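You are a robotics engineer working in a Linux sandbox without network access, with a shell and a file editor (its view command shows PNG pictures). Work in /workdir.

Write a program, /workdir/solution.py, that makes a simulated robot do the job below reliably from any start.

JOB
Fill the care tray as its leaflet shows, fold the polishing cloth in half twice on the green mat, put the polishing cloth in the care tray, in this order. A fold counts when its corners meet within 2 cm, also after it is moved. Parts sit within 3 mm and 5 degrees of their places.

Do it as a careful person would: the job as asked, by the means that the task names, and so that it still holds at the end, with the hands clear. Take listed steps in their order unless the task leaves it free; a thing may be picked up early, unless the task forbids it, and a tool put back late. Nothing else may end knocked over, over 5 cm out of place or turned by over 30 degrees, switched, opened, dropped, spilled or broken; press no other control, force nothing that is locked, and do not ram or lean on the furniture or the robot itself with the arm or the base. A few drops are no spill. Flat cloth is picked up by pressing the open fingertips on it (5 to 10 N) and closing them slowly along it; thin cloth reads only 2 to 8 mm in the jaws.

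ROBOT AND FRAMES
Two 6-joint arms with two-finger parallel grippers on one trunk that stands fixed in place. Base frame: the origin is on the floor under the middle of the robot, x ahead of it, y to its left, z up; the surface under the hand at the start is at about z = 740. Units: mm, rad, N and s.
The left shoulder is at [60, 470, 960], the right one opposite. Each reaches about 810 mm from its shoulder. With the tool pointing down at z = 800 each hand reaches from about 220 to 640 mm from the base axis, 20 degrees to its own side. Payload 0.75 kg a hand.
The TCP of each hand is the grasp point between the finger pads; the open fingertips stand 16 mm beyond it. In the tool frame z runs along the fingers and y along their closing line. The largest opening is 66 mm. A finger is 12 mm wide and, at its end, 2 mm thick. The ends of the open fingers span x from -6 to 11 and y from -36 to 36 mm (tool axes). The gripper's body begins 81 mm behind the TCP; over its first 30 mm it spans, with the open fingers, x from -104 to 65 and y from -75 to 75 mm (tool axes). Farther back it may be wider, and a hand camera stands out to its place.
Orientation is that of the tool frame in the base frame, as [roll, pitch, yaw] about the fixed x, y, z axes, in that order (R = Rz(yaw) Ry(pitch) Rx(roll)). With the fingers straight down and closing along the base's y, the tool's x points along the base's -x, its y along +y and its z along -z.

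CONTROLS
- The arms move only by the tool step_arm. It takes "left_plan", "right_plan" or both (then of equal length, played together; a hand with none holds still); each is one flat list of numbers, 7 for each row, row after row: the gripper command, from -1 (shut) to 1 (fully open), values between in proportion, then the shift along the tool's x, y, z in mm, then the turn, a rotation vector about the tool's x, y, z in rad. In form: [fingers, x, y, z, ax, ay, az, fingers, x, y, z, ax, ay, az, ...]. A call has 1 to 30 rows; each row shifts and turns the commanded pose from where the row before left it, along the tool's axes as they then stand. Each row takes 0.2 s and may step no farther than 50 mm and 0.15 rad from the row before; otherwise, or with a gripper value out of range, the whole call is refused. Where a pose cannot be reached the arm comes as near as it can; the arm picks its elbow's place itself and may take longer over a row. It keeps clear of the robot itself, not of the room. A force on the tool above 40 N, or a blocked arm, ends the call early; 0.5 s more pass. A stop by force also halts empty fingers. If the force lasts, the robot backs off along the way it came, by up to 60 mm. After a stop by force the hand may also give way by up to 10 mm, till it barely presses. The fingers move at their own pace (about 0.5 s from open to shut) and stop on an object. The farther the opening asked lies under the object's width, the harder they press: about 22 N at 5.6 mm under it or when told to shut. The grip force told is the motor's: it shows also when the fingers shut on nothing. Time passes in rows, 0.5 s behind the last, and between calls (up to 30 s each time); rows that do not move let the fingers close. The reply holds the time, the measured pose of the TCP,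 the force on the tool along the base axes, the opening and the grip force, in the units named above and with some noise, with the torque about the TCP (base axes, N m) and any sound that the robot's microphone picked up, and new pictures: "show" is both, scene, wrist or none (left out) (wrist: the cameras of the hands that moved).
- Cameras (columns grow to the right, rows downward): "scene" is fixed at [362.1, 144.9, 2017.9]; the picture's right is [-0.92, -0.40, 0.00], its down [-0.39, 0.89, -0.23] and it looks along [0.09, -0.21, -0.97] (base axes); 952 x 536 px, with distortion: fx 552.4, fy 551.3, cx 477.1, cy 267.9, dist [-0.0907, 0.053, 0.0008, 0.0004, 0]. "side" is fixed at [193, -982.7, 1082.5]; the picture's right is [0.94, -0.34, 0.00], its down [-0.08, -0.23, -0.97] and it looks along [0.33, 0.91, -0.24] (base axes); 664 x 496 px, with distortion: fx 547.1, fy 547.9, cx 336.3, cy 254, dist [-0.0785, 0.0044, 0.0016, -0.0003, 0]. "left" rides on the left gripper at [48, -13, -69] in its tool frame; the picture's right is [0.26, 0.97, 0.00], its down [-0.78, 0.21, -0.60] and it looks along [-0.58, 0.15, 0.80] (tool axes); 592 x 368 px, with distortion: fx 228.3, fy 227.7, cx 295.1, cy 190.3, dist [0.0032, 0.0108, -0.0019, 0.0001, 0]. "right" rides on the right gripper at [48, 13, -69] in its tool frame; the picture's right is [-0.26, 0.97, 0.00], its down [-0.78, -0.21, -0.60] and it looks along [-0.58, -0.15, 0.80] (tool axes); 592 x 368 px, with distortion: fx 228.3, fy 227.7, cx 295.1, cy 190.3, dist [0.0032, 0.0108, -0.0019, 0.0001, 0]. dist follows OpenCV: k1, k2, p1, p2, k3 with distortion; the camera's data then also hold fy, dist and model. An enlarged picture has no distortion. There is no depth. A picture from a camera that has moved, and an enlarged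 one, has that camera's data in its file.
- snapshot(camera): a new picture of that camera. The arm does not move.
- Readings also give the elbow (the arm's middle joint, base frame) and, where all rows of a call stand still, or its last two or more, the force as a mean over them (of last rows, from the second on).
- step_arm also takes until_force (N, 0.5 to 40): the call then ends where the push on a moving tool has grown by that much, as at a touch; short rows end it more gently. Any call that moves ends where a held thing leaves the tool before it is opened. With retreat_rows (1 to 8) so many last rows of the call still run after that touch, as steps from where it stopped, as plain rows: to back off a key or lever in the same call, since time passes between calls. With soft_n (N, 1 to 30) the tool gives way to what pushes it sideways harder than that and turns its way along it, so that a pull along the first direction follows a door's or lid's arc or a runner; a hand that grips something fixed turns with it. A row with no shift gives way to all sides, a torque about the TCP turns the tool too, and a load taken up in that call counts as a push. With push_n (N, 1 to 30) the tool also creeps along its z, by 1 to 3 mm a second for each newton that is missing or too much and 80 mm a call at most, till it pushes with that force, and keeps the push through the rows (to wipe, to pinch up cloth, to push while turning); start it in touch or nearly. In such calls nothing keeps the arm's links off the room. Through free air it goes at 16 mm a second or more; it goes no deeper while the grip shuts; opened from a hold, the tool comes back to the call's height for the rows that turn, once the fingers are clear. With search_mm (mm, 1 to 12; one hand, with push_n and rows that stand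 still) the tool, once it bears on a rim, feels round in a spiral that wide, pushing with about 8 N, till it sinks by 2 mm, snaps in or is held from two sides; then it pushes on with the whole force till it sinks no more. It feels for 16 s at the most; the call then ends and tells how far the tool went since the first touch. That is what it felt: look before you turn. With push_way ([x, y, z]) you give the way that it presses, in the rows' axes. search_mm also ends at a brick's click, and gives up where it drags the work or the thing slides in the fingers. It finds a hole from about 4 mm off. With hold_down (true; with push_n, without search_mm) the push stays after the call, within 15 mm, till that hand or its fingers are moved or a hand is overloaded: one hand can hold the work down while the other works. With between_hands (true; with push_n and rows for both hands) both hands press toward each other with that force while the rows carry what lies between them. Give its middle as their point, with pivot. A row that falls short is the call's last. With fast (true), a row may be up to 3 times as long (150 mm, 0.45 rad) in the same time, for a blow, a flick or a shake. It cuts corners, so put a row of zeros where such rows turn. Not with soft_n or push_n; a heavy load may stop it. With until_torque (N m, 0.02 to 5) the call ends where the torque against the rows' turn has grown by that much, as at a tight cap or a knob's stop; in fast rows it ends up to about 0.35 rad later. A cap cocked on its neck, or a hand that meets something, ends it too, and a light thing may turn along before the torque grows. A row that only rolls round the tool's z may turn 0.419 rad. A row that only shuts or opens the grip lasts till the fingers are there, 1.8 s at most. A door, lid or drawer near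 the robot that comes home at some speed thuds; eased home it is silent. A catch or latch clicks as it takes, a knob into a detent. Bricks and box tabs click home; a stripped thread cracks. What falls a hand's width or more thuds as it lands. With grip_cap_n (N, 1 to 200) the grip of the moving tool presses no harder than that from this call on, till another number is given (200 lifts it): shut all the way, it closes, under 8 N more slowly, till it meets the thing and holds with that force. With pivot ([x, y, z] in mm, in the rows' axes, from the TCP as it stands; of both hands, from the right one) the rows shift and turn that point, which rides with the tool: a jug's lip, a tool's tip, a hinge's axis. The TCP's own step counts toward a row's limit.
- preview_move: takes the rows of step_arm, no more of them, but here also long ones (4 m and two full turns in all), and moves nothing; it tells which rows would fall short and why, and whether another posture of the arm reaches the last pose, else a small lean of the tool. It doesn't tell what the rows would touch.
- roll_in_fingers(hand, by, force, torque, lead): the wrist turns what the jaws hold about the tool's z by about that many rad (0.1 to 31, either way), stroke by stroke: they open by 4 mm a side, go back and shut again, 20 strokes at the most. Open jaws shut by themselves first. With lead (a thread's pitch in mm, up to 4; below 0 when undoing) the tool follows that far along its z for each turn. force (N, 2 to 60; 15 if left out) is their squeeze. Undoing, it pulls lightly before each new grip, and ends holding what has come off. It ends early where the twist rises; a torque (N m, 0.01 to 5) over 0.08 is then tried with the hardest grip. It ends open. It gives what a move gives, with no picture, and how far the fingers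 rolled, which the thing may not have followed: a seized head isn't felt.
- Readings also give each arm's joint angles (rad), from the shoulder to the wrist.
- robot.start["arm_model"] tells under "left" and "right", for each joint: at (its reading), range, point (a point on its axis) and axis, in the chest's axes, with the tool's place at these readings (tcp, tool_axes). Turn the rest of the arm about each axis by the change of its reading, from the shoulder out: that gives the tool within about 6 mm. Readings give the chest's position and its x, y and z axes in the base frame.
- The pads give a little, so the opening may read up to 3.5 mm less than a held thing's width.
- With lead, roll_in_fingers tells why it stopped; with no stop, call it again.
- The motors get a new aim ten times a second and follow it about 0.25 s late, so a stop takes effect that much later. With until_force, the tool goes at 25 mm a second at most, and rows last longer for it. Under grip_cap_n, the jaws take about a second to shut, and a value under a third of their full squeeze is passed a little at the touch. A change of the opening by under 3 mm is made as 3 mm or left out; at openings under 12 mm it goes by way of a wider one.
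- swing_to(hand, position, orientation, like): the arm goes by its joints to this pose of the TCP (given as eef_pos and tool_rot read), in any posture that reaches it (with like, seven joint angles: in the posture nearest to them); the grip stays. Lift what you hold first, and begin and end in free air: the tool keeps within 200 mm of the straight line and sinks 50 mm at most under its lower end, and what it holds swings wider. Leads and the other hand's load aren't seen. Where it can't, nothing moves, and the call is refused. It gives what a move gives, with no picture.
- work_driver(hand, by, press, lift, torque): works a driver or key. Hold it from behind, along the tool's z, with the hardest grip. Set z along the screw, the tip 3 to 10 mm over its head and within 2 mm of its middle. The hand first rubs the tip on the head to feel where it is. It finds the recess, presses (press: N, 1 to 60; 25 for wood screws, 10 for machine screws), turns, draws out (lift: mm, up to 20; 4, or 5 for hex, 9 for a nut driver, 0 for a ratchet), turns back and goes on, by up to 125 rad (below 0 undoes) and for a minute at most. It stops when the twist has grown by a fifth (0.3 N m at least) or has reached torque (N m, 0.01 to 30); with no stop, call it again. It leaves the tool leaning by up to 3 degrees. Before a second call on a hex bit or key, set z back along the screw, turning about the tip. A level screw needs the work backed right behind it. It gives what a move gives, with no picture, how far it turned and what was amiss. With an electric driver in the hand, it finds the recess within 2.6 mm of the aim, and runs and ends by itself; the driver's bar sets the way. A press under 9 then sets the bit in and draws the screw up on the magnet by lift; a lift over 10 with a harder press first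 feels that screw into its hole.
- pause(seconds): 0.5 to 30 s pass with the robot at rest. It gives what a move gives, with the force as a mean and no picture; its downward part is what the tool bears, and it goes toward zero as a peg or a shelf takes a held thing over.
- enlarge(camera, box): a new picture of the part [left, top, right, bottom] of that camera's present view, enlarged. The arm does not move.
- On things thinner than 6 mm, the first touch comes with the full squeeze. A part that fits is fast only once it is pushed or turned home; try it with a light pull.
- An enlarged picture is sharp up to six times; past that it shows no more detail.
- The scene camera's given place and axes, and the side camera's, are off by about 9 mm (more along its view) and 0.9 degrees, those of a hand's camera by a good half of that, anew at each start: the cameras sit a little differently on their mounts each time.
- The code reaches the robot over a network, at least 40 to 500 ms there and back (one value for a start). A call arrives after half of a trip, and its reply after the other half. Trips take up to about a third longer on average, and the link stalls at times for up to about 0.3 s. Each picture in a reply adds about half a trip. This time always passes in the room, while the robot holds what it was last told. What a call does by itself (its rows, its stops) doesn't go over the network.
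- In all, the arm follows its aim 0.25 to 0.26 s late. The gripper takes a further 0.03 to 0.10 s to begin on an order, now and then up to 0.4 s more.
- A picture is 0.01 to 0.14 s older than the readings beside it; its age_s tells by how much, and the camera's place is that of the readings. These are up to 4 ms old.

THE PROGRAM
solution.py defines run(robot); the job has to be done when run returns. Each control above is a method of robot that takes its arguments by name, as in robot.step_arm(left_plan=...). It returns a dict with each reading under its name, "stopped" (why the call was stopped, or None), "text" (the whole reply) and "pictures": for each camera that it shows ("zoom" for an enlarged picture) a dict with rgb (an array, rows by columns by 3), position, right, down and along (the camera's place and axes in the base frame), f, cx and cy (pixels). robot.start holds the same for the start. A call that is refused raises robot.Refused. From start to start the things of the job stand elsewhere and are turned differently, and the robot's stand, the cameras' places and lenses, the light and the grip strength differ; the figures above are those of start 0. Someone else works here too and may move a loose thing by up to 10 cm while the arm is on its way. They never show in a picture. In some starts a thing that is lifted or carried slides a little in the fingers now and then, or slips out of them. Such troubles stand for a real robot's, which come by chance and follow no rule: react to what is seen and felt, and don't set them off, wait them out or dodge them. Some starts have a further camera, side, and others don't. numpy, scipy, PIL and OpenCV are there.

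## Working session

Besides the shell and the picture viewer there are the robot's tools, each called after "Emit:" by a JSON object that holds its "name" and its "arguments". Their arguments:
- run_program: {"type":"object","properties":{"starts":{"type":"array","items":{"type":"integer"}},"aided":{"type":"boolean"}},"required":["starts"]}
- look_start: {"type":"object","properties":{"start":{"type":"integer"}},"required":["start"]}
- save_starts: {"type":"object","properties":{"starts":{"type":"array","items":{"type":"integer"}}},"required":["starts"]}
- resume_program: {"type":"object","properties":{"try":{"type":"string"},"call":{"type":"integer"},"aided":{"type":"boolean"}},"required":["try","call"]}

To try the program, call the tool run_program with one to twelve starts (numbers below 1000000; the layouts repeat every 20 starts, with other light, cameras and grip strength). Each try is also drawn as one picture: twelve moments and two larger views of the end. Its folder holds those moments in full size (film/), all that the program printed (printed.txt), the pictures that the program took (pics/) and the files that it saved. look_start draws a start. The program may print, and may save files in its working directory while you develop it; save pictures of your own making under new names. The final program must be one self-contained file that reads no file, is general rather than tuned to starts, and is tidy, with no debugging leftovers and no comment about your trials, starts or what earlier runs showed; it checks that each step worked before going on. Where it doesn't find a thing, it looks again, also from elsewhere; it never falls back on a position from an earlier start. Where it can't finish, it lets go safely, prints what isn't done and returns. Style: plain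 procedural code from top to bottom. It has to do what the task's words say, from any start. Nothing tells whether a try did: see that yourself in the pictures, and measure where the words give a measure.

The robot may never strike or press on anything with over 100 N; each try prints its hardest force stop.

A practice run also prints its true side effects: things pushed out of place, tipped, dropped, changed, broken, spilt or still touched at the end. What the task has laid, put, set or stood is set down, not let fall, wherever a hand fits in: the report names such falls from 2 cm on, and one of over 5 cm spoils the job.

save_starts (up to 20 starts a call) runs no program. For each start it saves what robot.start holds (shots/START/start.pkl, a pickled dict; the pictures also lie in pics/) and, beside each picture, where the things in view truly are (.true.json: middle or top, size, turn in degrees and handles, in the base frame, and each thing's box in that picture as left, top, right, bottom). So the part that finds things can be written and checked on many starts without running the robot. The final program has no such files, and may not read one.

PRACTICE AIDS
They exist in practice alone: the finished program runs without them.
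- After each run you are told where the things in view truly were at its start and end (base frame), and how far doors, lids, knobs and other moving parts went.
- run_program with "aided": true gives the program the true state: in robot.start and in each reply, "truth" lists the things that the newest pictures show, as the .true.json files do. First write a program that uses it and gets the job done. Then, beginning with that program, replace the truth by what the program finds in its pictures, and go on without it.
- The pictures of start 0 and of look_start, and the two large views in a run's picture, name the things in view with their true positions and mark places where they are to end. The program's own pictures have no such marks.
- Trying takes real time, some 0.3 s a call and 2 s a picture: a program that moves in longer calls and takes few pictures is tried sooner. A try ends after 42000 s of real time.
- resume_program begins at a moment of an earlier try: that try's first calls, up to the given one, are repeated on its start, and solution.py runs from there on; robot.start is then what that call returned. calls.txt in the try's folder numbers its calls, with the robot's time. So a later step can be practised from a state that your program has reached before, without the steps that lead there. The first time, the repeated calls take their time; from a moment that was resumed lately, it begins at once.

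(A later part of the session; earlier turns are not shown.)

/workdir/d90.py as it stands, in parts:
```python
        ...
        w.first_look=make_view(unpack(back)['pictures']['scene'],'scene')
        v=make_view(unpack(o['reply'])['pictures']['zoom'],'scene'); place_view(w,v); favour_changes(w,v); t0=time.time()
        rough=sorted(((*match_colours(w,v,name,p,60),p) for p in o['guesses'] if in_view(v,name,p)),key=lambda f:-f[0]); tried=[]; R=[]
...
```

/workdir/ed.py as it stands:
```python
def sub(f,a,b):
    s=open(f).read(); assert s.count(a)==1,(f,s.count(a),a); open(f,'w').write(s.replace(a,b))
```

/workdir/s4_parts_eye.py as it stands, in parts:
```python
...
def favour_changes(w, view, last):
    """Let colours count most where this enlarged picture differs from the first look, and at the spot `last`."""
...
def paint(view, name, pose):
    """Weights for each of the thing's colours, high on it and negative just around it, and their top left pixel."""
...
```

```bash
cd /workdir && cat s4_parts_eye.py
```

```text
# ---------------------------------------------------------------- seeing the parts
# A part's pose has its origin in the middle of its foot and z along its height.

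def shape_of(name):
    return STAND if name == "stand" else PARTS[name]


def distance_to(name, pose, points):
    """Roughly how far these points lie outside that thing; below zero inside it."""
    shape, local = shape_of(name), (points - pose[:3, 3]) @ pose[:3, :3]
    height = local[..., 2]
    if "box" in shape:
        aside = (np.abs(local[..., :2]) - shape["box"]).max(-1)
    else:
        levels = np.array([piece[1:] for piece in shape["stack"]], float)
        aside = np.hypot(local[..., 0], local[..., 1]) - np.interp(height, levels[:, :2].ravel(), levels[:, 2:].ravel())
    return np.maximum(aside, np.maximum(-height, height - shape["height"]))


def pieces_of(name):
    """The thing as convex pieces: the colour and the corners of each."""
    shape = shape_of(name)
    if "box" in shape:
        (x, y), z = shape["box"], shape["height"]
        corners = [(i * x, j * y, k * z) for i in (-1, 1) for j in (-1, 1) for k in (0, 1)]
        return [(shape["colour"], np.array(corners, float))]
    return [(colour, np.vstack([ring(UP * low, lower, 16)[:, 0], ring(UP * high, upper, 16)[:, 0]]))
            for colour, low, high, lower, upper in shape["stack"]]


def corners_of(name, pose):
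    return carry(pose, np.vstack([corners for _, corners in pieces_of(name)]))


def own_outline(name, eye):
    """The edges and the limbs of a thing in its own frame, for a camera at `eye` in that frame."""
    shape, lines = shape_of(name), []
    if "box" in shape:
        corners = pieces_of(name)[0][1]
        for a, b in [(a, b) for a in range(8) for b in range(a) if a ^ b in (1, 2, 4)]:
            middle = (corners[a] + corners[b]) / 2
            lines.append(straight(corners[a], corners[b], unit(corners.mean(0) - middle),
                                  int(np.linalg.norm(corners[a] - corners[b]) / 3) + 2))
        return np.vstack(lines)
    below, was_facing = None, eye[2] < 0
    for colour, low, high, lower, upper in shape["stack"] + [(None, shape["height"], None, 0, 0)]:
        rim = ring(UP * low, max(lower, below[1]) if below else lower, 16 + int(shape["width"]))
        if colour:
            limb = (lower + (upper - lower) / (high - low) * (eye[2] - low)) / np.hypot(eye[0], eye[1])
            facing = -rim[:, 2] @ heading(bearing(eye)) > limb
            for sign in (-1, 1) if abs(limb) < 0.98 else ():
                outward = heading(bearing(eye) + sign * np.arccos(limb))
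                foot, top = UP * low + lower * outward, UP * high + upper * outward
                lines.append(straight(foot, top, -outward, int((high - low) / 3)))
        else:
            facing = np.full(len(rim), eye[2] > low)
        lines.append(rim[(facing != was_facing) | facing & bool(colour and below and below[0] != colour)])
        below, was_facing = (colour, upper), facing
    return np.vstack(lines)


def visible_outline(w, view, name, pose):
    """Those rows of the thing's own outline that neither it, the tray nor another known thing covers."""
    eye = view.pose[:3, 3]
    outline = own_outline(name, carry(np.linalg.inv(pose), eye))
    points = carry(pose, outline[:, 0])
    rays = points[:, None] + unit(eye - points)[:, None] * np.r_[1:12, 12:130:3][:, None]
    in_tray = carry(np.linalg.inv(tray_pose(w)), points)
    over_insert = (np.abs(in_tray[:, :2]) < TRAY_HALF).all(1) & (in_tray[:, 0] < INSERT_END)
    sunk = over_insert & (in_tray[:, 2] < INSERT_TOP - 1.5)
    free = (distance_to(name, pose, rays).min(1) > -0.25) & ~sunk
    for other, place in w.parts.items():
        if other != name:
            free &= distance_to(other, place, rays).min(1) > 1
    return outline[free]


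def pixels_per_mm(view, points):
    return view.focal[0] / np.maximum(20, (points - view.pose[:3, 3]) @ view.pose[:3, 2])


def fit_part(w, view, name, guess, spread, reach):
    """Fit a part's edges in a picture. `spread` holds, as columns, the twists by which it may be off.

    Bright or rounded things look a little larger or smaller than they are, so their swell is fitted too.
    Returns the pose and the share of its visible edges that were found where that pose has them."""
    pose, amounts = guess, np.zeros(spread.shape[1] + 1)

    def placed(outline):
        return carry_outline(pose, outline - 0.25 * amounts[-1] * outline[:, 2:] * [[1], [0], [0]])

    for width in reaches(reach * pixels_per_mm(view, guess[:3, 3])):
        outline = visible_outline(w, view, name, pose)
        if len(outline) < 10:
            return pose, 0.0
        pixels, normals, found, visible = find_edges(view, view.tint, placed(outline), width, 0.07)
        outline, pixels, normals = (rows[found & visible] for rows in (outline, pixels, normals))
        for scale in (width, width / 2, width / 3):
            points, _, inward = np.moveaxis(placed(outline), 1, 0)
            slopes, misses = edge_slopes(view, points, normals), ((pixels - project(view, points)) * normals).sum(1)
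            slopes = np.c_[twist_slopes(slopes, points, pose[:3, 3]) @ spread, -0.25 * (slopes * inward).sum(1)]
            amounts = amounts + robust_step(slopes, misses, max(scale, 1), np.eye(len(amounts)), amounts)[0]
            pose = nudged(guess, spread @ amounts[:-1])
    return pose, (np.abs(misses) < 0.6 + 0.4 * pixels_per_mm(view, points)).sum() / max(25, visible.sum())


def on_the_level(shift, swing=0.4):
    """The spread of a thing that may have shifted and turned on a level top."""
    return np.diag([shift, shift, 0.3, 0.002, 0.002, swing])


def learn_cast(w, view):
    """Take the mat's margin as that camera's measure of colour."""
    margin = carry(mat_pose(w), oblong(UP * MAT_TOP, np.subtract(MAT_HALF, 8), 60)[:, 0])
    tints = sample(np.where(view.hidden[..., None], np.float32(np.nan), view.tint), project(view, margin))
    w.casts[view.name] = np.nanmedian(tints, axis=0)


def likeness(w, view, colour):
    """How much each pixel looks like that colour, from 0 to 1."""
    if colour not in view.likeness:
        middle, width = COLOURS[colour]
        away = (((view.tint - w.casts[view.name] - middle) / width) ** 2).sum(-1)
        view.likeness[colour] = (np.exp(-away ** 2 / 40) * ~view.hidden).astype(np.float32)
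    return view.likeness[colour]


def point_under(view, pixels, height):
    """The points at that height which an enlarged picture shows at these pixels."""
    rays = (pixels - view.centre) / view.focal @ view.pose[:3, :2].T + view.pose[:3, 2]
    return view.pose[:3, 3] + rays * (height - view.pose[2, 3]) / rays[..., 2:]


def favour_changes(w, view, last):
    """Let colours count most where this enlarged picture differs from the first look, and at the spot `last`."""
    place_view(w, w.first_look)
    pixels = np.moveaxis(np.indices(view.hidden.shape)[::-1], 0, -1)
    points = point_under(view, pixels, bench_z(w))
    earlier = project(w.first_look, points)
    low, high = (sample(extreme(w.first_look.log, np.ones((3, 3))), earlier) for extreme in (cv2.erode, cv2.dilate))
    now = view.log - np.nanmedian(view.log - (low + high) / 2, axis=(0, 1))
    change = np.nan_to_num(np.linalg.norm(now - np.clip(now, low, high), axis=2))
    size = int(5 * pixels_per_mm(view, mat_pose(w)[:3, 3])) | 1
    change = ndimage.grey_opening(ndimage.grey_closing(np.clip((change - 0.12) / 0.15, 0, 1), size), size)
    weight = np.maximum(0.1 + 0.6 * change, 0.4 * (np.linalg.norm(points - last, axis=2) < 45))
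    for colour in COLOURS:
        view.likeness[colour] = (likeness(w, view, colour) * weight + 0.3 * change).astype(np.float32)
    view.change = change  # DEV


def paint(view, name, pose):
    """Weights for each of the thing's colours, high on it and negative just around it, and their top left pixel."""
    pieces, level = pieces_of(name), carry(np.linalg.inv(pose), view.pose[:3, 3])[2]
    pieces.sort(key=lambda piece: -abs(piece[1][:, 2].mean() - level))
    hulls = [project(view, carry(pose, corners)) for _, corners in pieces]
    margin = int(4 * pixels_per_mm(view, pose[:3, 3])) + 1
    corner = np.vstack(hulls).min(0).astype(int) - margin
    labels = np.zeros((np.vstack(hulls).max(0).astype(int) + margin + 1 - corner)[::-1], np.uint8)
    colours = sorted({colour for colour, _ in pieces})
    for (colour, _), hull in zip(pieces, hulls):
        cv2.fillConvexPoly(labels, cv2.convexHull((hull - corner).round().astype(np.int32)), 1 + colours.index(colour))
    outside, weights, total = ndimage.distance_transform_edt(labels == 0) > margin / 4, {}, 1e-9
    for index, colour in enumerate(colours, 1):
        inside = labels == index
        if colour in COLOURS and inside.any():
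            around, size = outside & (ndimage.distance_transform_edt(~inside) < margin), np.sqrt(inside.sum())
            weights[colour] = inside / size - around * size / max(around.sum(), 2.5 * size * margin)
            total += size
    return {colour: (weight / total).astype(np.float32) for colour, weight in weights.items()}, corner


def match_colours(w, view, name, pose, reach):
    """Slide the thing's colours over the picture, up to `reach` mm from this pose: the best score and pose."""
    weights, corner = paint(view, name, pose)
    reach, scores = int(reach * pixels_per_mm(view, pose[:3, 3])), 0
    for colour, weight in weights.items():
        window = cv2.warpAffine(likeness(w, view, colour), np.c_[np.eye(2), reach - corner],
                                tuple(int(size + 2 * reach) for size in weight.shape[::-1]))
        scores = scores + cv2.matchTemplate(window, weight, cv2.TM_CCORR)
    shift = np.array(np.unravel_index(scores.argmax(), scores.shape)[::-1]) - reach
    middle = carry(pose, UP * 0.6 * shape_of(name)["height"])
    return scores.max(), shifted(pose, point_under(view, project(view, middle) + shift, middle[2]) - middle)


def ground_under(w, point):
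    """The point of the bench, mat, tray or pen stand that lies under this one."""
    on_mat, in_tray = (carry(np.linalg.inv(pose), point)[:2] for pose in (mat_pose(w), tray_pose(w)))
    height = CLOTH_TOP if (np.abs(on_mat) < MAT_HALF).all() else 0
    if (np.abs(in_tray) < TRAY_HALF).all():
        height = INSERT_TOP if in_tray[0] < INSERT_END else TRAY_FLOOR
    if "stand" in w.parts and (np.abs(carry(np.linalg.inv(w.parts["stand"]), point)[:2]) < STAND["box"]).all():
        height = STAND["height"]
    return np.array([point[0], point[1], bench_z(w) + height])


def standing(name, spot):
    return [frame(spot, turn(UP * yaw)) for yaw in ANY_TURN[:12 if "box" in shape_of(name) else 1]]


def lying(name, spot):
    shape = PARTS[name]
    rests = zip((0, np.pi / 2), shape["box"]) if "box" in shape else [(0, shape["width"] / 2)]
    from_middle = frame(UP * -shape["height"] / 2)
    return [frame(spot + UP * rise, turn(UP * yaw) @ turn([0, -np.pi / 2, 0]) @ turn(UP * roll)) @ from_middle
            for roll, rise in rests for yaw in ANY_TURN]


def middle_of(name, pose):
    return carry(pose, UP * shape_of(name)["height"] / 2)


def in_view(view, name, pose):
    return (np.abs(project(view, middle_of(name, pose)) / view.size - 0.5) < 0.8).all()


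def is_possible(w, name, pose):
    """Whether the thing could be there: neither in the tray's wall nor in another thing."""
    middle = middle_of(name, pose)
    local = carry(np.linalg.inv(tray_pose(w)), middle)
    in_wall = -TRAY_WALL - 4 < (np.abs(local[:2]) - TRAY_HALF).max() < 4 and local[2] < TRAY_TOP + 4
    in_other = any(distance_to(other, place, middle) <= 2 for other, place in w.parts.items() if other != name)
    return not in_wall and not in_other


def grounded(w, name, pose):
    """This pose, raised or lowered onto what lies under it."""
    return shifted(pose, UP * (ground_under(w, middle_of(name, pose))[2] - corners_of(name, pose)[:, 2].min()))


def likelihood(w, name, pose):
    """How much a sighting there counts: less far from the work, and less each time a hand has missed it there."""
    x, y, _ = carry(np.linalg.inv(mat_pose(w)), middle_of(name, pose))
    return is_possible(w, name, pose) * 0.62 ** (times_missed(w, name, pose) + (x > 260 or not -430 < y < 520))


def times_missed(w, name, pose):
    return sum(missed == name and np.linalg.norm(place - middle_of(name, pose)) < 15 for missed, place in w.misses)


def varied(name, poses):
    """The first of these poses that differ from each other, with only some at any one place."""
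    chosen, weights = [], [20 * ("box" in shape_of(name)), 0, 30, 1]
    for pose in poses:
        near = [other for other in chosen if np.linalg.norm(middle_of(name, other) - middle_of(name, pose)) < 30]
        if len(near) < 16 and all(np.abs((pose - other)[:3] * weights).max() > 4 for other in near):
            chosen.append(pose)
        if len(chosen) == 40:
            break
    return chosen


def search(w, view, name, guesses, reach):
    """A score of at most 1 and the likeliest pose of the thing within `reach` mm of one of these guesses.

    A pen's colour may not stand out from its stand, so there its edges suffice."""
    rough = [(*match_colours(w, view, name, guess, reach), guess) for guess in guesses if in_view(view, name, guess)]
    rough = [grounded(w, name, pose) if np.linalg.norm((pose - guess)[:3, 3]) > 12 else pose
             for _, pose, guess in sorted(rough, key=lambda found: -found[0])]
    starts = [(0.0, match_colours(w, view, name, pose, 10)[1])
              for pose in varied(name, (pose for pose in rough if is_possible(w, name, pose)))]
    if "pen" in name and "stand" in w.parts:
        in_stand = [w.parts["stand"] @ frame((0, y, 4)) for y in (-40, 40)]
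        starts += [(0.4, pose) for pose in in_stand if in_view(view, name, pose) and is_possible(w, name, pose)]
    best = (0.0, None)
    for least, pose in starts:
        fits = [fit_part(w, view, name, pose, on_the_level(3), 3)]
        if fits[0][1] < 0.6:
            fits.append(fit_part(w, view, name, pose, on_the_level(4), 6))
        fit, edges = max(fits, key=lambda found: found[1])
        colours = max(least, match_colours(w, view, name, fit, 0)[0])
        best = max(best, (np.cbrt(colours * edges ** 2) * likelihood(w, name, fit), fit), key=lambda found: found[0])
    return best
```

```bash
cd /workdir && sed -n 965,985p runs/106_start460/solution.py; cat s5_parts.py
```

```text
def favour_changes(w, view):
    """In this enlarged picture, let colours count most where it differs from the first look at the bench."""
    place_view(w, w.first_look)
    pixels = np.moveaxis(np.indices(view.hidden.shape)[::-1], 0, -1)
    earlier = project(w.first_look, point_under(view, pixels, bench_z(w)))
    low, high = (sample(extreme(w.first_look.log, np.ones((3, 3))), earlier) for extreme in (cv2.erode, cv2.dilate))
    now = view.log - np.nanmedian(view.log - (low + high) / 2, axis=(0, 1))
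    change = np.nan_to_num(np.linalg.norm(now - np.clip(now, low, high), axis=2))
    size = int(5 * pixels_per_mm(view, mat_pose(w)[:3, 3])) | 1
    change = ndimage.grey_opening(ndimage.grey_closing(np.clip((change - 0.12) / 0.15, 0, 1), size), size)
    for colour in COLOURS:
        view.likeness[colour] = (likeness(w, view, colour) * (0.35 + 0.4 * change) + 0.25 * change).astype(np.float32)
    view.change = change  # DEV


def paint(view, name, pose):
    """Weights for each of the thing's colours, high on it and negative just around it, and their top left pixel."""
    pieces, level = pieces_of(name), carry(np.linalg.inv(pose), view.pose[:3, 3])[2]
    pieces.sort(key=lambda piece: -abs(piece[1][:, 2].mean() - level))
# ---------------------------------------------------------------- keeping clear

def solid(corners, step):
    """Points that fill a block whose 8 corners are ordered as a 2 x 2 x 2 array."""
    corners = np.reshape(corners, (2, 2, 2, 3)).astype(float)
    lengths = [np.linalg.norm(np.diff(corners, axis=k), axis=-1).max() for k in range(3)]
    blends = [np.linspace((1, 0), (0, 1), 2 + int(length / step)) for length in lengths]
    return np.einsum("ia,jb,kc,abcd->ijkd", *blends, corners, optimize=True).reshape(-1, 3)


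def hand_points(gap):
    body = [[(x, y, z) for x in xs for y in ys for z in zs] for xs, ys, zs in HAND_BODY]
    return np.vstack([solid(block, 7) for block in finger_blocks(gap)] + [solid(block, 12) for block in body])


def moving_points(w, hand):
    """Points of the hand and of the part that it holds, in the tip frame."""
    arm, points = w.arms[hand], hand_points(max(w.arms[hand].gap, w.reading[hand + "_finger_gap"]))
    return np.vstack([points, corners_of(arm.holds, arm.held)]) if arm.holds else points


def room_around(w, points, apart_from=None):
    """How near these points come to the bench, the tray or a known thing. Room below counts fourfold."""
    local = carry(np.linalg.inv(tray_pose(w)), points)
    beyond, height = (np.abs(local[:, :2]) - TRAY_HALF).max(1), local[:, 2]
    rim = np.maximum(np.abs(beyond + TRAY_WALL / 2) - TRAY_WALL / 2, height - TRAY_TOP)
    insert = np.maximum(np.maximum(beyond, local[:, 0] - INSERT_END), 4 * (height - INSERT_TOP))
    return min([rim.min(), insert.min(), 4 * height.min()] +
               [distance_to(name, pose, points).min() for name, pose in w.parts.items() if name != apart_from])


def roll_of(w, hand, pose):
    """How far the wrist is turned away from straight ahead."""
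    return wrap(bearing(pose[:3, 1]) - np.pi / 2 - bearing(pose[:3, 3] - w.arms[hand].shoulder))


def way_between(w, hand, start, end):
    """Poses from start to end, with the wrist turning the way that its range allows."""
    yaws = [bearing(pose[:3, 3] - w.arms[hand].shoulder) + roll_of(w, hand, pose) for pose in (start, end)]
    first, last = (turn(-UP * yaw) @ pose[:3, :3] for yaw, pose in zip(yaws, (start, end)))
    return [frame(start[:3, 3] + share * (end[:3, 3] - start[:3, 3]),
                  turn(UP * np.interp(share, (0, 1), yaws)) @ turn(share * turn_of(last @ first.T)) @ first)
            for share in np.linspace(0, 1, 25)]


def travel(w, hand, goal, stride=30.0):
    """Come down on a pose, by a way just high enough that the hand and its load pass over everything."""
    points, way = moving_points(w, hand), way_between(w, hand, true_pose(w, hand), shifted(goal, UP * 20))
    lows = [carry(pose, points)[:, 2].min() - bench_z(w) for pose in way]
    for level in range(22, 220, 10):
        lifted = [shifted(pose, UP * max(0, level - low)) for pose, low in zip(way, lows)]
        if all(room_around(w, carry(pose, points)) > 16 for pose in lifted):
            break
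    glide(w, {hand: lifted + [goal]}, stride)


def park(w, hand):
    if np.linalg.norm(difference(park_pose(w, hand), true_pose(w, hand))[:3]) > 60:
        travel(w, hand, park_pose(w, hand), 45)


def rise(w, hand, height):
    """Go straight up till the tip is that far above the bench."""
    pose = true_pose(w, hand)
    if pose[2, 3] < bench_z(w) + height - 5:
        glide(w, {hand: [shifted(pose, UP * (bench_z(w) + height - pose[2, 3]))]}, 18)


# ---------------------------------------------------------------- choosing how to hold a part
# A hold is the part's pose in the tip frame.

def like_places(name, pose, price=0.0):
    """This pose with the part turned about its height in every way that leaves it as it was."""
    return [(price, pose @ frame(0, turn(UP * angle))) for angle in ANY_TURN[::12 if "box" in PARTS[name] else 1]]


def standing_places(name, spot):
    """Ways to stand a part on this spot. A stick is best turned so that it faces both arms."""
    weight = 8 if "box" in PARTS[name] else 0
    return [(weight * abs(wrap(yaw - np.pi / 4, np.pi / 2)), frame(spot, turn(UP * yaw))) for yaw in ANY_TURN]


def lying_places(w, hand, name, spot):
    """Ways to lay a part on this spot, best with its top toward that arm, which can then stand it up."""
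    toward_arm = bearing(w.arms[hand].shoulder - spot)
    angles = [(abs(wrap(bearing(pose[:3, 2]) - toward_arm)), pose) for pose in lying(name, spot)]
    return [(4 * angle + 40 * (angle > 0.7), pose @ frame(0, turn(UP * roll)))
            for angle, pose in angles for roll in (0, np.pi)]


def width_in(name, held):
    shape = PARTS[name]
    if "box" in shape:
        return 2 * np.abs(held[1, :2]) @ shape["box"]
    return shape["width"]


def gripped(name, held):
    """The hold once the jaws have centred the part and set it square between them."""
    angle = bearing(held[1, :2])
    angle -= wrap(angle, np.pi / 2) if "box" in PARTS[name] else 0
    pivot = carry(held, UP * -(held[:3, 3] @ held[:3, 2]))
    squaring = turn(np.cross(held[:3, :3] @ heading(angle), [0, 1, 0]))
    return frame(pivot * [1, 0, 1], squaring) @ frame(-pivot) @ held


def ways_to_hold(name, upright):
    """Holds with their prices. A lying part is held aslant, so that the hand can stand it up."""
    sides, heights, leans = [(0, 0)], PARTS[name]["grips"], (12, 0, 20, 28, 36, 44, -12, -24)
    if "box" in PARTS[name]:
        sides = [(side + off, 25 * abs(off)) for side in (0, np.pi / 2) for off in (0, -0.3, 0.3)]
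    if not upright:
        heights, leans = (*heights, 19), (56, 48, 64, 76, 90, 104, 120, 132, -48, -56, -70, -90, -110, -130)
    for side, price in sides:
        for rank, height in enumerate(heights):
            for lean in leans:
                axes = hand_axes(side, np.radians(lean))
                grip = frame(UP * height + (6 if upright else 2.5) * axes[:, 2], axes)
                yield price + 2 * rank + abs(abs(lean) - leans[0]) / 8 + 2 * (lean < 0), np.linalg.inv(grip)


def best_place(w, hand, name, held, places, opening):
    """Of these priced poses of a held part, the one that suits the hand best, and its whole price."""
    options, best, points = [], (np.inf, None), hand_points(min(OPEN, width_in(name, held) + opening))
    for price, place in places:
        pose = place @ np.linalg.inv(held)
        if abs(pose[2, 1]) < 0.15 and pose[2, 2] < -0.2:
            passed = pose, shifted(pose, UP * 90), outlook_for(name, place, pose)
            spare = min(reach_to_spare(w, hand, near) for near in passed)
            if spare > 8:
                options.append((price + roll_of(w, hand, pose) ** 2 + max(0, 45 - spare) ** 2 / 200, place, pose))
    for price, place, pose in sorted(options, key=lambda option: option[0]):
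        room = room_around(w, carry(pose, points), name) if price < best[0] else 0
        if room > 1.5:
            best = min(best, (price + max(0, 10 - room) ** 2 / 4, place), key=lambda pair: pair[0])
    return best


def choose_hold(w, hand, name, goals):
    """The price of bringing a part to one of these poses, the best hold, and the part's pose as turned for it."""
    best = (np.inf, None, None)
    for price, held in sorted(ways_to_hold(name, w.parts[name][2, 2] > 0.9), key=lambda way: way[0]):
        if price < best[0]:
            taking, place = best_place(w, hand, name, held, like_places(name, w.parts[name]), 16)
            if price + taking < best[0]:
                putting = best_place(w, hand, name, gripped(name, held), goals, 9)[0]
                best = min(best, (price + taking + putting, held, place), key=lambda plan: plan[0])
    return best


# ---------------------------------------------------------------- finding the parts

def spots_around(w, middle, half, step):
    return [ground_under(w, point) for point in ground_grid(middle, half, step, 0).reshape(-1, 3)]


def look_at_spots(w, camera, spots, margin):
    around = [(x, y, z) for x in (-margin, margin) for y in (-margin, margin) for z in (0, 90)]
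    return look(w, camera, np.vstack([np.add(spots, shift) for shift in around]))


def guesses_at(w, name, spots, stances):
    in_hole = [hole_pose(w, name)] if name in PARTS and name in w.parts else []
    return in_hole + [pose for spot in spots for stance in stances for pose in stance(name, spot)]


def hunt(w, name):
    """Look for a thing all over the bench, standing or fallen: from above, then through the hands' cameras."""
    stances, best = (standing,) if name == "stand" else (standing, lying), (0.0, None)
    last = w.parts[name][:3, 3] if name in w.parts else carry(mat_pose(w), (0, 300, 0))
    areas = [last] + sorted((carry(mat_pose(w), (x, y, 0)) for x in (-90, 190) for y in (-420, -140, 140, 420)),
                            key=lambda area: np.linalg.norm(area - last))
    for area in areas:
        spots = spots_around(w, area, (100, 100), 100)
        view = look_at_spots(w, "scene", spots, 70)
        if name in w.parts:
            favour_changes(w, view, last)
        found = search(w, view, name, guesses_at(w, name, spots, stances), 60)
        best = max(best, found, key=lambda found: found[0])
        note('   hunt', name, area, round(found[0], 2), None if found[1] is None else found[1][:3, 2:].T.ravel())
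        if best[0] > 0.62:
            return best[1]
    for area in areas[:5] if best[1] is None else [best[1][:3, 3]] + areas[:4]:
        hand = "left" if area[1] > 0 else "right"
        way = (area - w.arms[hand].shoulder) * [1, 1, 0]
        outlook = w.arms[hand].shoulder + unit(way) * np.clip(np.linalg.norm(way) - 90, 260, 530)
        travel(w, hand, frame([*outlook[:2], bench_z(w) + 190], hand_axes(bearing(way))), 45)
        view = look(w, hand)
        score, pose = search(w, view, name, guesses_at(w, name, spots_around(w, area, (120, 120), 60), stances), 35)
        note('   hunt', hand, name, area, round(score, 2), None if pose is None else pose[:3, 2:].T.ravel())
        park(w, hand)
        if score > 0.62:
            return pose
    if best[0] < 0.3:
        raise Stuck(f"the {name} was not found")
    return best[1]


def find_parts(w):
    """Make sure of every part that is not in the tray or in a hand, where it was or else anew."""
    zone = spots_around(w, carry(mat_pose(w), (40, 330, 0)), (220, 165), 110)
    names = [name for name in reversed(PARTS) if name not in w.seated + [arm.holds for arm in w.arms.values()]]
    if "stand" not in w.parts:
        view, names = look_at_spots(w, "scene", zone, 50), ["stand"] + names
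    elif names:
        view = look_at_spots(w, "scene", [w.parts[name][:3, 3] for name in names], 60)
    lost = []
    for name in names:
        if name in w.parts:
            score, pose = search(w, view, name, [w.parts[name]], 5)
        else:
            score, pose = search(w, view, name, guesses_at(w, name, [] if "pen" in name else zone, (standing,)), 70)
        note('   seen', name, round(score, 2), '' if name not in w.parts or pose is None else (pose - w.parts[name])[:3, 3])
        if score > (0.36 if name in w.parts or "pen" in name else 0.5):
            w.parts[name] = pose
        else:
            lost.append(name)
    for name in lost:
        w.parts[name] = hunt(w, name)


def relay_spot(w, name):
    """A free, even place that both hands reach well. A pen may topple on the cloth, so it needs the bare mat."""
    grid, radius = carry(mat_pose(w), ground_grid((0, 0), MAT_HALF, 2, MAT_TOP)), PARTS[name]["width"] / 2
    cloth = is_cloth(w, look(w, "scene", grid[::20, ::20].reshape(-1, 3)), grid)
    cloth = ndimage.binary_fill_holes(ndimage.binary_opening(cloth, iterations=2))
    bare, covered = (2 * ndimage.distance_transform_edt(np.pad(mask, 1))[1:-1, 1:-1] for mask in (~cloth, cloth))
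    prices = np.max([np.linalg.norm(grid - arm.shoulder, axis=2) for arm in w.arms.values()], axis=0)
    prices += np.abs(grid[..., 1]) / 4 + 1.2 * np.maximum(0, w.state[0] - MAT_HALF[0] + 70 - grid[..., 0])
    prices += np.where(cloth, 250 * ("pen" in name) + 8 * np.maximum(0, radius + 18 - covered),
                       12 * np.maximum(0, radius + 12 - bare))
    best = (np.inf, None)
    for index in np.argsort(prices, axis=None):
        index = np.unravel_index(index, prices.shape)
        if prices[index] > best[0]:
            break
        price = prices[index] + 3 * max(0, 70 - room_around(w, grid[index][None] + UP * 30, name))
        best = min(best, (price, grid[index] + UP * (CLOTH_TOP - MAT_TOP) * cloth[index]), key=lambda pair: pair[0])
    return best[1]


def see_tray(w):
    """See where the tray is now, with both hands out of the way."""
    for hand in HANDS:
        park(w, hand)
    before = tray_pose(w)  # DEV
    if not track_tray(w) and not track_tray(w):
        raise Stuck("the care tray was not found")
    note('   tray', difference(tray_pose(w), before)[[0, 1, 5]] * [1, 1, 57])


# ---------------------------------------------------------------- taking and setting down

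def look_at_part(w, hand, name, pose, margin=14.0):
    return look(w, hand, np.vstack([corners_of(name, pose) + margin * heading(k * np.pi / 2) for k in range(4)]))


def best_fit(w, view, name, guesses, spread, reach, trust=0.0):
    """The fit from the first guess, unless it is poor and another is better: by `trust`, more if it is far off."""
    def merit(fit):
        change = middle_of(name, fit[0]) - middle_of(name, guesses[0]), 60 * (fit[0] - guesses[0])[:3, 2]
        return fit[1] - trust * (1 + np.linalg.norm(change, axis=1).sum() / 13)

    first = fit_part(w, view, name, guesses[0], spread, reach)
    if first[1] > 0.72:
        return first
    other = max((fit_part(w, view, name, guess, spread, reach) for guess in guesses[1:]), key=merit)
    return other if merit(other) > first[1] else first


def outlook_for(name, pose, grip):
    """The pose above a grip from which the hand's camera has the part in view."""
    return shifted(grip, (corners_of(name, pose)[:, 2].max() + 18 - grip[2, 3]) * (UP - grip[:3, 2] * [1, 1, 0]))


def take(w, hand, name, held):
    """Look at a part from close by, come down on it and grip it."""
    arm, pose = w.arms[hand], w.parts[name]
    grip = pose @ np.linalg.inv(held)
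    arm.gap = min(OPEN, width_in(name, held) + 16)
    outlook = outlook_for(name, pose, grip)
    while room_around(w, carry(outlook, moving_points(w, hand))) < 10:
        outlook = shifted(outlook, UP * 10)
    travel(w, hand, outlook, 40)
    view = look_at_part(w, hand, name, pose)
    guesses = [pose] + [shifted(pose, 7 * heading(angle)) for angle in ANY_TURN[::4]]
    pose, edges = best_fit(w, view, name, guesses, np.diag([4, 4, 1.2, 0.02, 0.02, 0.3]), 6)
    if edges < 0.55:
        guesses.insert(0, shifted(guesses[0], UP * 3))
        pose, edges = best_fit(w, view, name, guesses, np.diag([4, 4, 2.2, 0.04, 0.04, 0.3]), 6)
    note(name, hand, 'moved', difference(pose, w.parts[name])[:3], round(edges, 2), 'lean', np.degrees(np.arccos(-grip[2, 2])).round(), 'yaw', np.degrees(bearing(grip[:3, 1]) - np.pi / 2).round(), 'spare', round(reach_to_spare(w, hand, grip)), 'room', round(room_around(w, carry(grip, moving_points(w, hand)), name), 1))
    if edges < (0.35 if times_missed(w, name, w.parts[name]) else 0.5):
        w.misses.append((name, middle_of(name, w.parts[name])))
        raise Setback(f"the {name} is not where it was")
    w.parts[name], grip = pose, pose @ np.linalg.inv(held)
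    travel(w, hand, shifted(grip, UP * 14), 20)
    for attempt in range(3):
        glide(w, {hand: [grip]}, 6)
        miss = carry(np.linalg.inv(grip), true_pose(w, hand)[:3, 3])
        note('   miss', miss)
        if np.abs(miss).max() < 3.5 or attempt == 2:
            break
        glide(w, {hand: [shifted(grip, UP * 30), shifted(grip, UP * 14)]}, 8)
    opening, width = arm.gap, width_in(name, gripped(name, held))
    set_gap(w, {hand: np.r_[np.linspace(opening, width - 2, 5), 0, 0]})
    gap = w.reading[hand + "_finger_gap"]
    note('   shut', _state(w, [hand]))
    if not width - 5 < gap < width + 3:
        set_gap(w, {hand: [opening] * 2})
        w.misses.append((name, middle_of(name, pose)))
        raise Setback(f"the {hand} hand did not get the {name}")
    arm.holds, arm.load, arm.held = name, gap, gripped(name, np.linalg.inv(true_pose(w, hand)) @ w.parts.pop(name))


def check_hold(w, hand, view=None):
    """See how the part sits in the fingers: it may have slid, rolled or swung about the pads."""
    arm = w.arms[hand]
    view = view or look_at_part(w, hand, arm.holds, true_pose(w, hand) @ arm.held, 20)
    check_grip(w, hand)
    tip = view.pose @ np.linalg.inv(arm.lens)
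    pads, guess = carry(tip, (0, 0, -8)), tip @ arm.held
    rolled = 1.5 if PARTS[arm.holds]["width"] > 30 else 0.5
    spread = np.c_[np.kron(np.eye(2), tip[:3, :3]) * [rolled, 0.5, 0.5, 0.015, 0.035, 0.02], np.r_[2 * UP, 0, 0, 0]]
    spread[:3] += np.cross(spread[3:].T, guess[:3, 3] - pads).T
    guesses = [frame(pads - UP * slide, turn(tip[:3, 1] * swing)) @ frame(-pads) @ guess
               for swing in (0, 0.13, -0.13, 0.26, -0.26) for slide in (0, 6, 12, -6)]
    pose, edges = best_fit(w, view, arm.holds, guesses, spread, 2 + 2 * rolled, 0.13)
    note('   hold', (np.linalg.inv(tip) @ pose - arm.held)[:3, 3], 'tilt', np.degrees(np.cross(guess[:3, 2], pose[:3, 2]) @ tip[:3, :3]), round(edges, 2))
    if edges > 0.4:
        arm.held = np.linalg.inv(tip) @ pose


def let_go(w, hand, opening):
    arm, gap = w.arms[hand], w.reading[hand + "_finger_gap"]
    w.parts[arm.holds], arm.holds = true_pose(w, hand) @ arm.held, None
    set_gap(w, {hand: np.minimum(OPEN, gap + np.array([-3, 0, 3, opening, opening]))})


def foot_of(w, hand):
    return true_pose(w, hand) @ w.arms[hand].held


def set_down(w, hand, places):
    """Set the held part down in one of these poses, and let go only once the ground holds it up."""
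    arm, name = w.arms[hand], w.arms[hand].holds
    place = best_place(w, hand, name, arm.held, places, 9)[1]
    if place is None:
        place = foot_of(w, hand)
        place = frame(places[0][1][:3, 3] + UP * (place[2, 3] - corners_of(name, place)[:, 2].min()), place[:3, :3])

    def over(height):
        return shifted(place, UP * height) @ np.linalg.inv(arm.held)

    travel(w, hand, over(18))
    check_hold(w, hand)
    glide(w, {hand: [over(18), over(8)]}, 6)
    for depth, highest in ((2.5, 0.5), (4, 2), (6, np.inf), (11, np.inf), (18, np.inf)):
        glide(w, {hand: [over(-depth)]}, 2.5, until_force=6)
        note('   down', (foot_of(w, hand) - place)[:3, 3], np.degrees(np.cross(place[:3, 2], foot_of(w, hand)[:3, 2])), _state(w, [hand]))
        if 1 - depth < foot_of(w, hand)[2, 3] - place[2, 3] < highest:
            break
    let_go(w, hand, min(26, 9 + room_around(w, carry(true_pose(w, hand), moving_points(w, hand)))))
    w.parts[name] = shifted(place, (w.parts[name] - place)[:3, 3] * [1, 1, 0])
    rise(w, hand, PARTS[name]["height"] + 25)


def look_at_hole(w, name):
    """From one picture, see how the part sits in the right hand and where exactly its hole is."""
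    mouth = carry(hole_pose(w, name), UP * HOLE_DEPTH)
    ends = carry(foot_of(w, "right"), UP * [[0], [PARTS[name]["height"] + 4]])
    view = look(w, "right", np.vstack([ring(mouth, 50, 8)[:, 0], ends]))
    check_hold(w, "right", view)
    for other, place in [*w.parts.items(), (name, foot_of(w, "right"))]:
        for _, corners in pieces_of(other):
            hide(view, carry(place, corners), 3)
    w.spread[TRAY, TRAY] += np.diag([2.0, 2.0, 0.008]) ** 2
    before = hole_pose(w, name)[:3, 3] - true_pose(w, 'right')[:3, 3]  # DEV
    found = calibrate(w, view, ["holes"], 7 * pixels_per_mm(view, mouth))
    note('   holes', found, hole_pose(w, name)[:3, 3] - true_pose(w, 'right')[:3, 3] - before)
    return found


def is_seated(w, name):
    """Look whether the part under the right hand sits down in its hole, and note where it is."""
    place = hole_pose(w, name)
    guesses = [shifted(place, UP * height) for height in (0, 10, HOLE_DEPTH)]
    view = look_at_part(w, "right", name, place)
    pose, edges = best_fit(w, view, name, guesses, np.diag([0.7, 0.7, 1.0, 0.02, 0.02, 0.03]), 3)
    note('   SEAT', name, difference(pose, place)[:3], np.degrees(np.arccos(pose[2, 2])).round(1), round(edges, 2))
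    if edges < 0.42 or pose[2, 3] > place[2, 3] + 5:
        w.parts[name] = pose if edges > 0.55 else w.parts[name]
        return False
    w.seated.append(name)
    w.parts[name] = place
    return True


def go_over_hole(w, name):
    above = carry(hole_pose(w, name), UP * (PARTS[name]["height"] + 35))
    travel(w, "right", frame(above, hand_axes(bearing(above - w.arms["right"].shoulder), 0.2)))


def seat(w, name):
    """Put the part in the right hand into its hole. Returns whether it went in.

    The hand tilts a little on its way down, so that all joints keep running and none sticks."""
    hand, arm = "right", w.arms["right"]
    place = best_place(w, hand, name, arm.held, like_places(name, hole_pose(w, name)), 9)[1]
    if place is None:
        return False
    spin, errors, allowance = np.linalg.inv(hole_pose(w, name)) @ place, [], np.zeros(3)
    tilts = [0.003 * heading(bearing(place[:3, 3] - arm.shoulder) + angle) for angle in ANY_TURN[3::6]]

    def over(height, tilt=np.zeros(3)):
        twist = np.r_[allowance + UP * (HOLE_DEPTH + height), tilt * max(height, -5)]
        return nudged(hole_pose(w, name) @ spin, twist) @ np.linalg.inv(arm.held)

    def miss():
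        return (foot_of(w, hand) - hole_pose(w, name))[:3, 3]

    for attempt in range(6):
        camera_side = over(0)[:3, 0]
        for height in (22, 45):
            travel(w, hand, shifted(over(height), -(22 + (33 + height) * camera_side[2]) * camera_side * [1, 1, 0]))
            if look_at_hole(w, name):
                break
        else:
            raise Setback(f"the hole for the {name} is not where it was")
        joints = joints_for(w, hand, over(0), read_joints(w, hand))
        tilt = max(tilts, key=lambda tilt: np.abs(joints_for(w, hand, over(15, tilt), joints) - joints)[:5].min())
        glide(w, {hand: [over(max(30, height), tilt), over(12, tilt)]}, 8)
        glide(w, {hand: [over(level, tilt) for level in (0, -5, -HOLE_DEPTH - 4)]}, 3, until_force=3.5)
        note('   went', miss(), w.reading['right_force'])
        if min(abs(miss()[2]), abs(miss()[2] - HOLE_DEPTH)) > 3:
            glide(w, {hand: [shifted(true_pose(w, hand), -UP * max(7, miss()[2] + 4))]}, 3, until_force=5)
            note('   more', miss(), w.reading['right_force'])
        if miss()[2] < 4:
            check_hold(w, hand)
        if -8 < miss()[2] < 4:
            let_go(w, hand, 9)
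            rise(w, hand, PARTS[name]["height"] + 25)
            if not is_seated(w, name):
                raise Setback(f"the {name} does not sit in its hole")
            return True
        errors.append((miss() - allowance) * [1, 1, 0])
        allowance = 0.25 * attempt * heading(2.4 * attempt) - np.sum(errors, axis=0) / (len(errors) + 1.5)
        glide(w, {hand: [shifted(true_pose(w, hand), UP * (HOLE_DEPTH + 22 - miss()[2]))]}, 7)
    return False


def stand_for_right(w, name, spot):
    """Stand a part on the spot. A fallen one may first have to be laid there the other way round."""
    for laying in (False, True):
        goals = {hand: lying_places(w, hand, name, spot) if laying else standing_places(name, spot) for hand in HANDS}
        plans = {hand: choose_hold(w, hand, name, goals[hand]) for hand in HANDS}
        hand = min(HANDS, key=lambda hand: plans[hand][0])
        if plans[hand][1] is not None:
            _, held, w.parts[name] = plans[hand]
            take(w, hand, name, held)
            set_down(w, hand, goals[hand])
            if laying:
                raise Setback(f"the {name} had to be turned round")
            return
    w.misses.append((name, middle_of(name, w.parts[name])))
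    raise Setback(f"the {name} seems to be out of reach")


def bring_to_tray(w, name):
    """Take a part with the right hand and seat it. One out of its reach is first stood on the mat for it."""
    see_tray(w)
    find_parts(w)
    spot, goals = relay_spot(w, name), like_places(name, hole_pose(w, name))
    stands = name in w.parts and w.parts[name][2, 2] > 0.9
    if stands and np.linalg.norm((w.parts[name] - hole_pose(w, name))[:2, 3]) < 16:
        go_over_hole(w, name)
        if is_seated(w, name):
            return
    if w.arms["left"].holds:
        set_down(w, "left", standing_places(name, spot))
    elif not w.arms["right"].holds and (w.parts[name][2, 2] < 0.9 or choose_hold(w, "right", name, goals)[0] > 5):
        stand_for_right(w, name, spot)
    park(w, "left")
    if not w.arms["right"].holds:
        _, held, place = choose_hold(w, "right", name, goals)
        if held is None:
            raise Setback(f"the right hand has no hold on the {name}")
        w.parts[name] = place
        take(w, "right", name, held)
    if not seat(w, name):
        set_down(w, "right", standing_places(name, spot))
        raise Setback(f"the {name} did not go into its hole")


def check_tray(w):
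    """Make sure that all parts still sit in their holes, in doubt from close by. Put in again what does not."""
    before = w.state.copy()
    see_tray(w)
    if np.linalg.norm((w.state - before)[TRAY] * [1, 1, 130]) < 5:
        w.state = before
        w.parts.update({name: hole_pose(w, name) for name in w.seated})
    view = look_at_spots(w, "scene", [hole_pose(w, name)[:3, 3] for name in PARTS], 30)
    shown = {name: fit_part(w, view, name, hole_pose(w, name), on_the_level(1, 0.02), 2)[1] for name in w.seated}
    note('   TRAY', np.array(list(shown.values())))
    for name in PARTS:
        if shown.get(name, 1) < 0.55:
            w.seated.remove(name)
            go_over_hole(w, name)
            is_seated(w, name)
        if name not in w.seated:
            bring_to_tray(w, name)
            raise Setback(f"the {name} had come out of its hole")
```

```bash
cd /workdir && cat s7_run.py; cat s0_head.py; cat t88.sh; cat d88.py
```

```text
# ---------------------------------------------------------------- the job

def persist(w, step, *arguments, tries=8):
    """Repeat a step after each setback, that often at the most."""
    for attempt in range(tries):
        try:
            for hand in HANDS if attempt else ():
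                rise(w, hand, 130)
            return step(w, *arguments)
        except Setback as setback:
            print(f"Trying again: {setback}.")
            note('SETBACK', setback, len(w.robot.log))
    raise Stuck(f"a step failed {tries} times")


def clear_hands(w):
    """Set down what a hand still holds, and take both hands away."""
    for hand in HANDS:
        name = w.arms[hand].holds
        if name:
            set_down(w, hand, standing_places(name, relay_spot(w, name)))
        park(w, hand)


def run(robot):
    w = begin(robot)
    steps = [("finding the mat and the tray", survey)]
    steps += [(f"putting the {name} in the tray", bring_to_tray, name) for name in PARTS]
    steps += [("checking the filled tray", check_tray),
              ("folding the cloth once", change_cloth, fold_first, "flat", "folded once"),
              ("folding it a second time", change_cloth, fold_second, "folded once", "folded twice"),
              ("squaring its corners", square_cloth),
              ("putting it in the tray", change_cloth, stow_cloth, "folded twice", "in the tray")]
    for index, (_, *step) in enumerate(steps):
        try:
            persist(w, *step)
        except (Stuck, robot.Refused) as trouble:
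            print(f"Stopped: {trouble}. Not done: {', '.join(step[0] for step in steps[index:])}.")
            try:
                persist(w, clear_hands, tries=3)
            except (Stuck, robot.Refused) as trouble:
                print(f"The hands could not be taken away: {trouble}.")
            return
    print("The parts and the folded cloth are in the tray.")
"""Fill the care tray, fold the polishing cloth twice and lay it in the tray.

Lengths are in mm. A pose is a 4 x 4 matrix in the base frame. A hand's pose is that of its
tip frame: the tool's axes, with the origin midway between the two fingertips.
"""
import re
from types import SimpleNamespace

import cv2
import numpy as np
from scipy import ndimage
from scipy.spatial import cKDTree
from scipy.spatial.transform import Rotation

HANDS = ("left", "right")
SIDE = {"left": 1, "right": -1}
UP = np.array([0.0, 0.0, 1.0])
ANY_TURN = np.radians(np.arange(0, 360, 15))

# The robot.
TIP = np.array([3.8, 0.0, 16.0])            # the tip frame's origin, from the TCP
OPEN = 66.0
TRUNK_FRONT = 190.0                         # a wrist has to stay ahead of this
HAND_BODY = [((-30, 30), (-75, 75), (-97, -108)),               # x, y and z ranges of the fingers' rail,
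             ((38, 66), (-32, 32), (-76, -100)),                # the camera
             ((-110, -30), (-40, 40), (-112, -123))]            # and the motor
FINGER = [(0, -5, 5, 0, 2), (-43, -22, 15, 4.5, 23), (-52, -26, 21, 5, 27),     # sections: z, x range, y range
          (-64, -30, 24, 6, 27), (-97, -25, 15, 8, 27)]
MOVING_JOINTS = [0, 1, 3, 4, 5, 6]
FRICTION = np.radians([0.14, 0.05, 0.42, 0.18, 0.22, 0.18])     # how far a joint trails its aim,
LOAD_FRICTION = np.radians([0.0, 0.48, 0.0, 0.0, 0.0, 0.0])     # how much more for a lever of 300 mm,
DROOP = np.radians([0.0, 0.62, 0.53, 0.4, 0.4, 0.0])            # and its sag for that lever

# The bench. Heights count from the bench top, places in the tray from the tray's middle.
BENCH_Z = 740.0
MAT_HALF, MAT_TOP, CLOTH_TOP = (175.0, 180.0), 2.0, 3.6
TRAY_HALF, TRAY_TOP, TRAY_FLOOR, TRAY_WALL = (165.0, 106.0), 30.0, 4.0, 6.0
INSERT_TOP, INSERT_END, HOLE_DEPTH = 22.0, -48.0, 16.0
BAY_MIDDLE = 56.0
CLEARANCE = 0.7

# The cloth.
CLOTH_SIZE = 288.0
PINCH_INSET = 22.0                          # how far inside its side edges the flat cloth is pinched
PINCH_OPENINGS = (38.5, 41.0, 46.0)
LAYER = 0.7                                 # the thickness of a layer of cloth under a fingertip
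SCOOP_DEPTHS = {2: 35.5, 4: 38.0}           # how far inside their edge so many layers are pinned for a scoop
SCOOP_OPENING = 52.0
NEAREST_CREASE = 322.0                      # the first crease lies at least that far ahead of the robot
FIRST_FOLD = [                              # the hands' way over the mat: x, height, tilt in degrees, slack
    (10, 155, 0, 0), (0, 125, 10, 0), (-60, 75, 26, 0), (-110, 30, 32, 0), (-145, 12, 32, 0), (-145, 12, 32, 4),
    (-150, 130, 0, -10)]

# The parts, in the leaflet's order. Round ones are stacks of (colour, from height, to height,
# lower radius, upper radius); the sticks are boxes. "hole" is the place shown on the leaflet,
# "width" what goes into that hole, and "grips" the heights at which the fingertips may hold.
PARTS = {
    "polish tin": dict(hole=(-121, 66), width=50, height=36, grips=(31,), stack=[
        ("green", 0, 26, 25, 25), ("grey", 26, 35, 25.5, 25.5), ("white", 35, 35.1, 25.5, 25.5)]),
    "wax brush": dict(hole=(-136, 4), width=24, height=82, grips=(34, 50), stack=[
        ("wood", 0, 30, 10.8, 12), ("wood", 30, 44, 12, 11), ("grey", 44, 56, 11, 11),
        ("black", 56, 76, 10, 13.3), ("black", 76, 82, 13.3, 10.5)]),
    "oil bottle": dict(hole=(-73, 20), width=32, height=88.4, grips=(42, 54), stack=[
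        ("amber", 0, 3, 14.5, 16), ("amber", 3, 60, 16, 16), ("amber", 60, 72, 16, 9.5),
        ("white", 72, 87.4, 9.7, 9.7), ("white", 87.4, 88.4, 9.7, 8.7)]),
    "beech pen": dict(hole=(-69, -35), width=16, height=96, grips=(48, 74), stack=[
        ("labelled", 0, 62, 8, 8), ("beech", 62, 94.5, 8.5, 8.5), ("beech", 94.5, 96, 8.5, 7.6)]),
    "white pen": dict(hole=(-69, -80), width=16, height=96, grips=(48, 74), stack=[
        ("labelled", 0, 62, 8, 8), ("white", 62, 94.5, 8.5, 8.5), ("white", 94.5, 96, 8.5, 7.6)]),
    "beech stick": dict(hole=(-124, -36), box=(8, 12), width=24, height=60, grips=(40, 51), colour="beech"),
    "white stick": dict(hole=(-124, -80), box=(8, 12), width=24, height=60, grips=(40, 51), colour="white"),
}
STAND = dict(box=(20, 60), height=22, colour="wood")

# Colours as (brightness, red over green, blue over green) in logs, against the mat, and their spread.
COLOURS = {
    "white": ((0.38, 0.24, 0.07), (0.2, 0.05, 0.06)), "beech": ((0.16, 0.56, -0.19), (0.26, 0.085, 0.08)),
    "amber": ((-0.25, 0.64, -0.25), (0.2, 0.11, 0.18)), "wood": ((0.1, 0.4, -0.17), (0.26, 0.045, 0.06)),
    "black": ((-0.36, 0.32, 0.05), (0.25, 0.05, 0.06)), "green": ((-0.28, -0.11, -0.05), (0.18, 0.1, 0.07)),
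}

# Where the unknowns lie in the vector that the pictures refine. The first four are the mat's x, y, z and yaw.
TRAY, SCENE = slice(4, 7), slice(7, 13)
ARM = {"left": slice(13, 37), "right": slice(37, 61)}
UNKNOWNS = 61
SLACK_SPREAD = np.r_[[0.5] * 3, np.radians([0.12] * 3)]


class Stuck(Exception):
    """The job cannot go on."""


class Setback(Exception):
    """A step did not work: lift the hands, look again and repeat it."""


# ---------------------------------------------------------------- geometry

def turn(vector):
    return cv2.Rodrigues(np.asarray(vector, float))[0]


def turn_of(matrix):
    return Rotation.from_matrix(matrix).as_rotvec()


def frame(place, axes=None):
    pose = np.eye(4)
    pose[:3, 3] = place
    if axes is not None:
        pose[:3, :3] = axes
    return pose


def carry(pose, points):
    return np.asarray(points, float) @ pose[:3, :3].T + pose[:3, 3]


def shifted(pose, shift):
    return frame(pose[:3, 3] + shift, pose[:3, :3])


def nudged(pose, twist):
    return frame(pose[:3, 3] + twist[:3], turn(twist[3:]) @ pose[:3, :3])


def difference(pose, start):
    return np.r_[pose[:3, 3] - start[:3, 3], turn_of(pose[:3, :3] @ start[:3, :3].T)]


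def heading(angle):
    return np.array([np.cos(angle), np.sin(angle), 0.0])


def bearing(vector):
    return np.arctan2(vector[1], vector[0])


def wrap(angle, period=2 * np.pi):
    return (angle + period / 2) % period - period / 2


def unit(vectors):
    return vectors / (np.linalg.norm(vectors, axis=-1, keepdims=True) + 1e-12)


def squared_up(matrix):
    u, _, v = np.linalg.svd(matrix)
    return u @ v


def hand_axes(yaw, lean=0.0, side_lean=0.0):
    """Fingers down, the camera looking toward yaw; a lean swings the fingertips that way."""
    return turn(UP * yaw) @ turn([side_lean, 0, 0]) @ turn([0, -lean, 0]) @ np.diag([-1.0, 1.0, -1.0])


python3 d88.py 460 465 481 482 488 1487 > v/o1.txt 2>&1 & python3 d88.py 483 487 493 1493 > v/o2.txt 2>&1; wait
cat v/o1.txt v/o2.txt | awk '{ if($11!="-" && $11<6) t=t" "$10; else if($10>0.36) print }END{print "true:",t}' | cut -c1-300
from dd2 import *
import time
ims=[]
for d in sys.argv[1:]:
    back,OUT=pickle.load(open(f'v/hs_105_start{d}.pkl','rb')); seen=set()
    for o in OUT:
        w=SimpleNamespace(**pickle.loads(o['w'])); name=o['name']
        t=truth(o['reply']).get(name); m=truth(back).get('green mat_top')['top']
        c=None if t is None else carry(mat_pose(w),np.array(t['centre'],float)-m+[0,0,2])
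        key=(name,None if c is None else tuple((c/30).round()),tuple((np.mean([g[:3,3] for g in o['guesses']],0)/100).round()))
        if key in seen: continue
        seen.add(key)
        w.first_look=make_view(unpack(back)['pictures']['scene'],'scene')
        v=make_view(unpack(o['reply'])['pictures']['zoom'],'scene'); place_view(w,v)
        t0=time.time(); favour_changes(w,v,w.parts[name][:3,3]); w.misses=[]; r=search(w,v,name,o['guesses'],o['reach'])
        err=lambda r:'   -' if r[1] is None or c is None else f'{np.linalg.norm(middle_of(name,r[1])-c):4.0f}'
        print(d,o['hunt'],o['k'],name[:11].ljust(11),f"old {o['old'][0]:.2f} {err(o['old'])} new {r[0]:.2f} {err(r)}", '' if r[1] is None else 'S' if r[1][2,2]>.9 else 'L',f'{time.time()-t0:.1f}s')
        if c is not None and len(ims)<12 and (r[0]<.62): ims+=[cv2.resize(draw(w,v,name,r[1]) if r[1] is not None else v.rgb[:,:,::-1],(600,338)),cv2.resize(cv2.cvtColor((v.change*255).astype(np.uint8),cv2.COLOR_GRAY2BGR),(600,338))]
if ims: montage(ims,4,f'v/a{sys.argv[1]}.png')
```

```bash
cd /workdir && python3 - <<'E'
from ed import sub
s=open('s4_parts_eye.py').read()
a=s.index('def favour_changes'); b=s.index('def paint(')
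old=open('runs/106_start460/solution.py').read()
c=old.index('def favour_changes'); d=old.index('def paint(')
open('s4_parts_eye.py','w').write(s[:a]+old[c:d]+s[b:])
s=open('s5_parts.py').read().replace('favour_changes(w, view, last)','favour_changes(w, view)'); open('s5_parts.py','w').write(s)
s=open('d88.py').read().replace("favour_changes(w,v,w.parts[name][:3,3])","favour_changes(w,v)"); open('d88.py','w').write(s)
E
python3 final.py && wc -l solution.py && awk 'length>120' solution.py | head; grep -n "note(\|_x\b\|DEV\|_state(" solution.py | head; cp solution.py cand_107.py; diff good_103.py solution.py | wc -l
```

```text
unused top: []
2096 lines; longest 120
2095 solution.py
508
```

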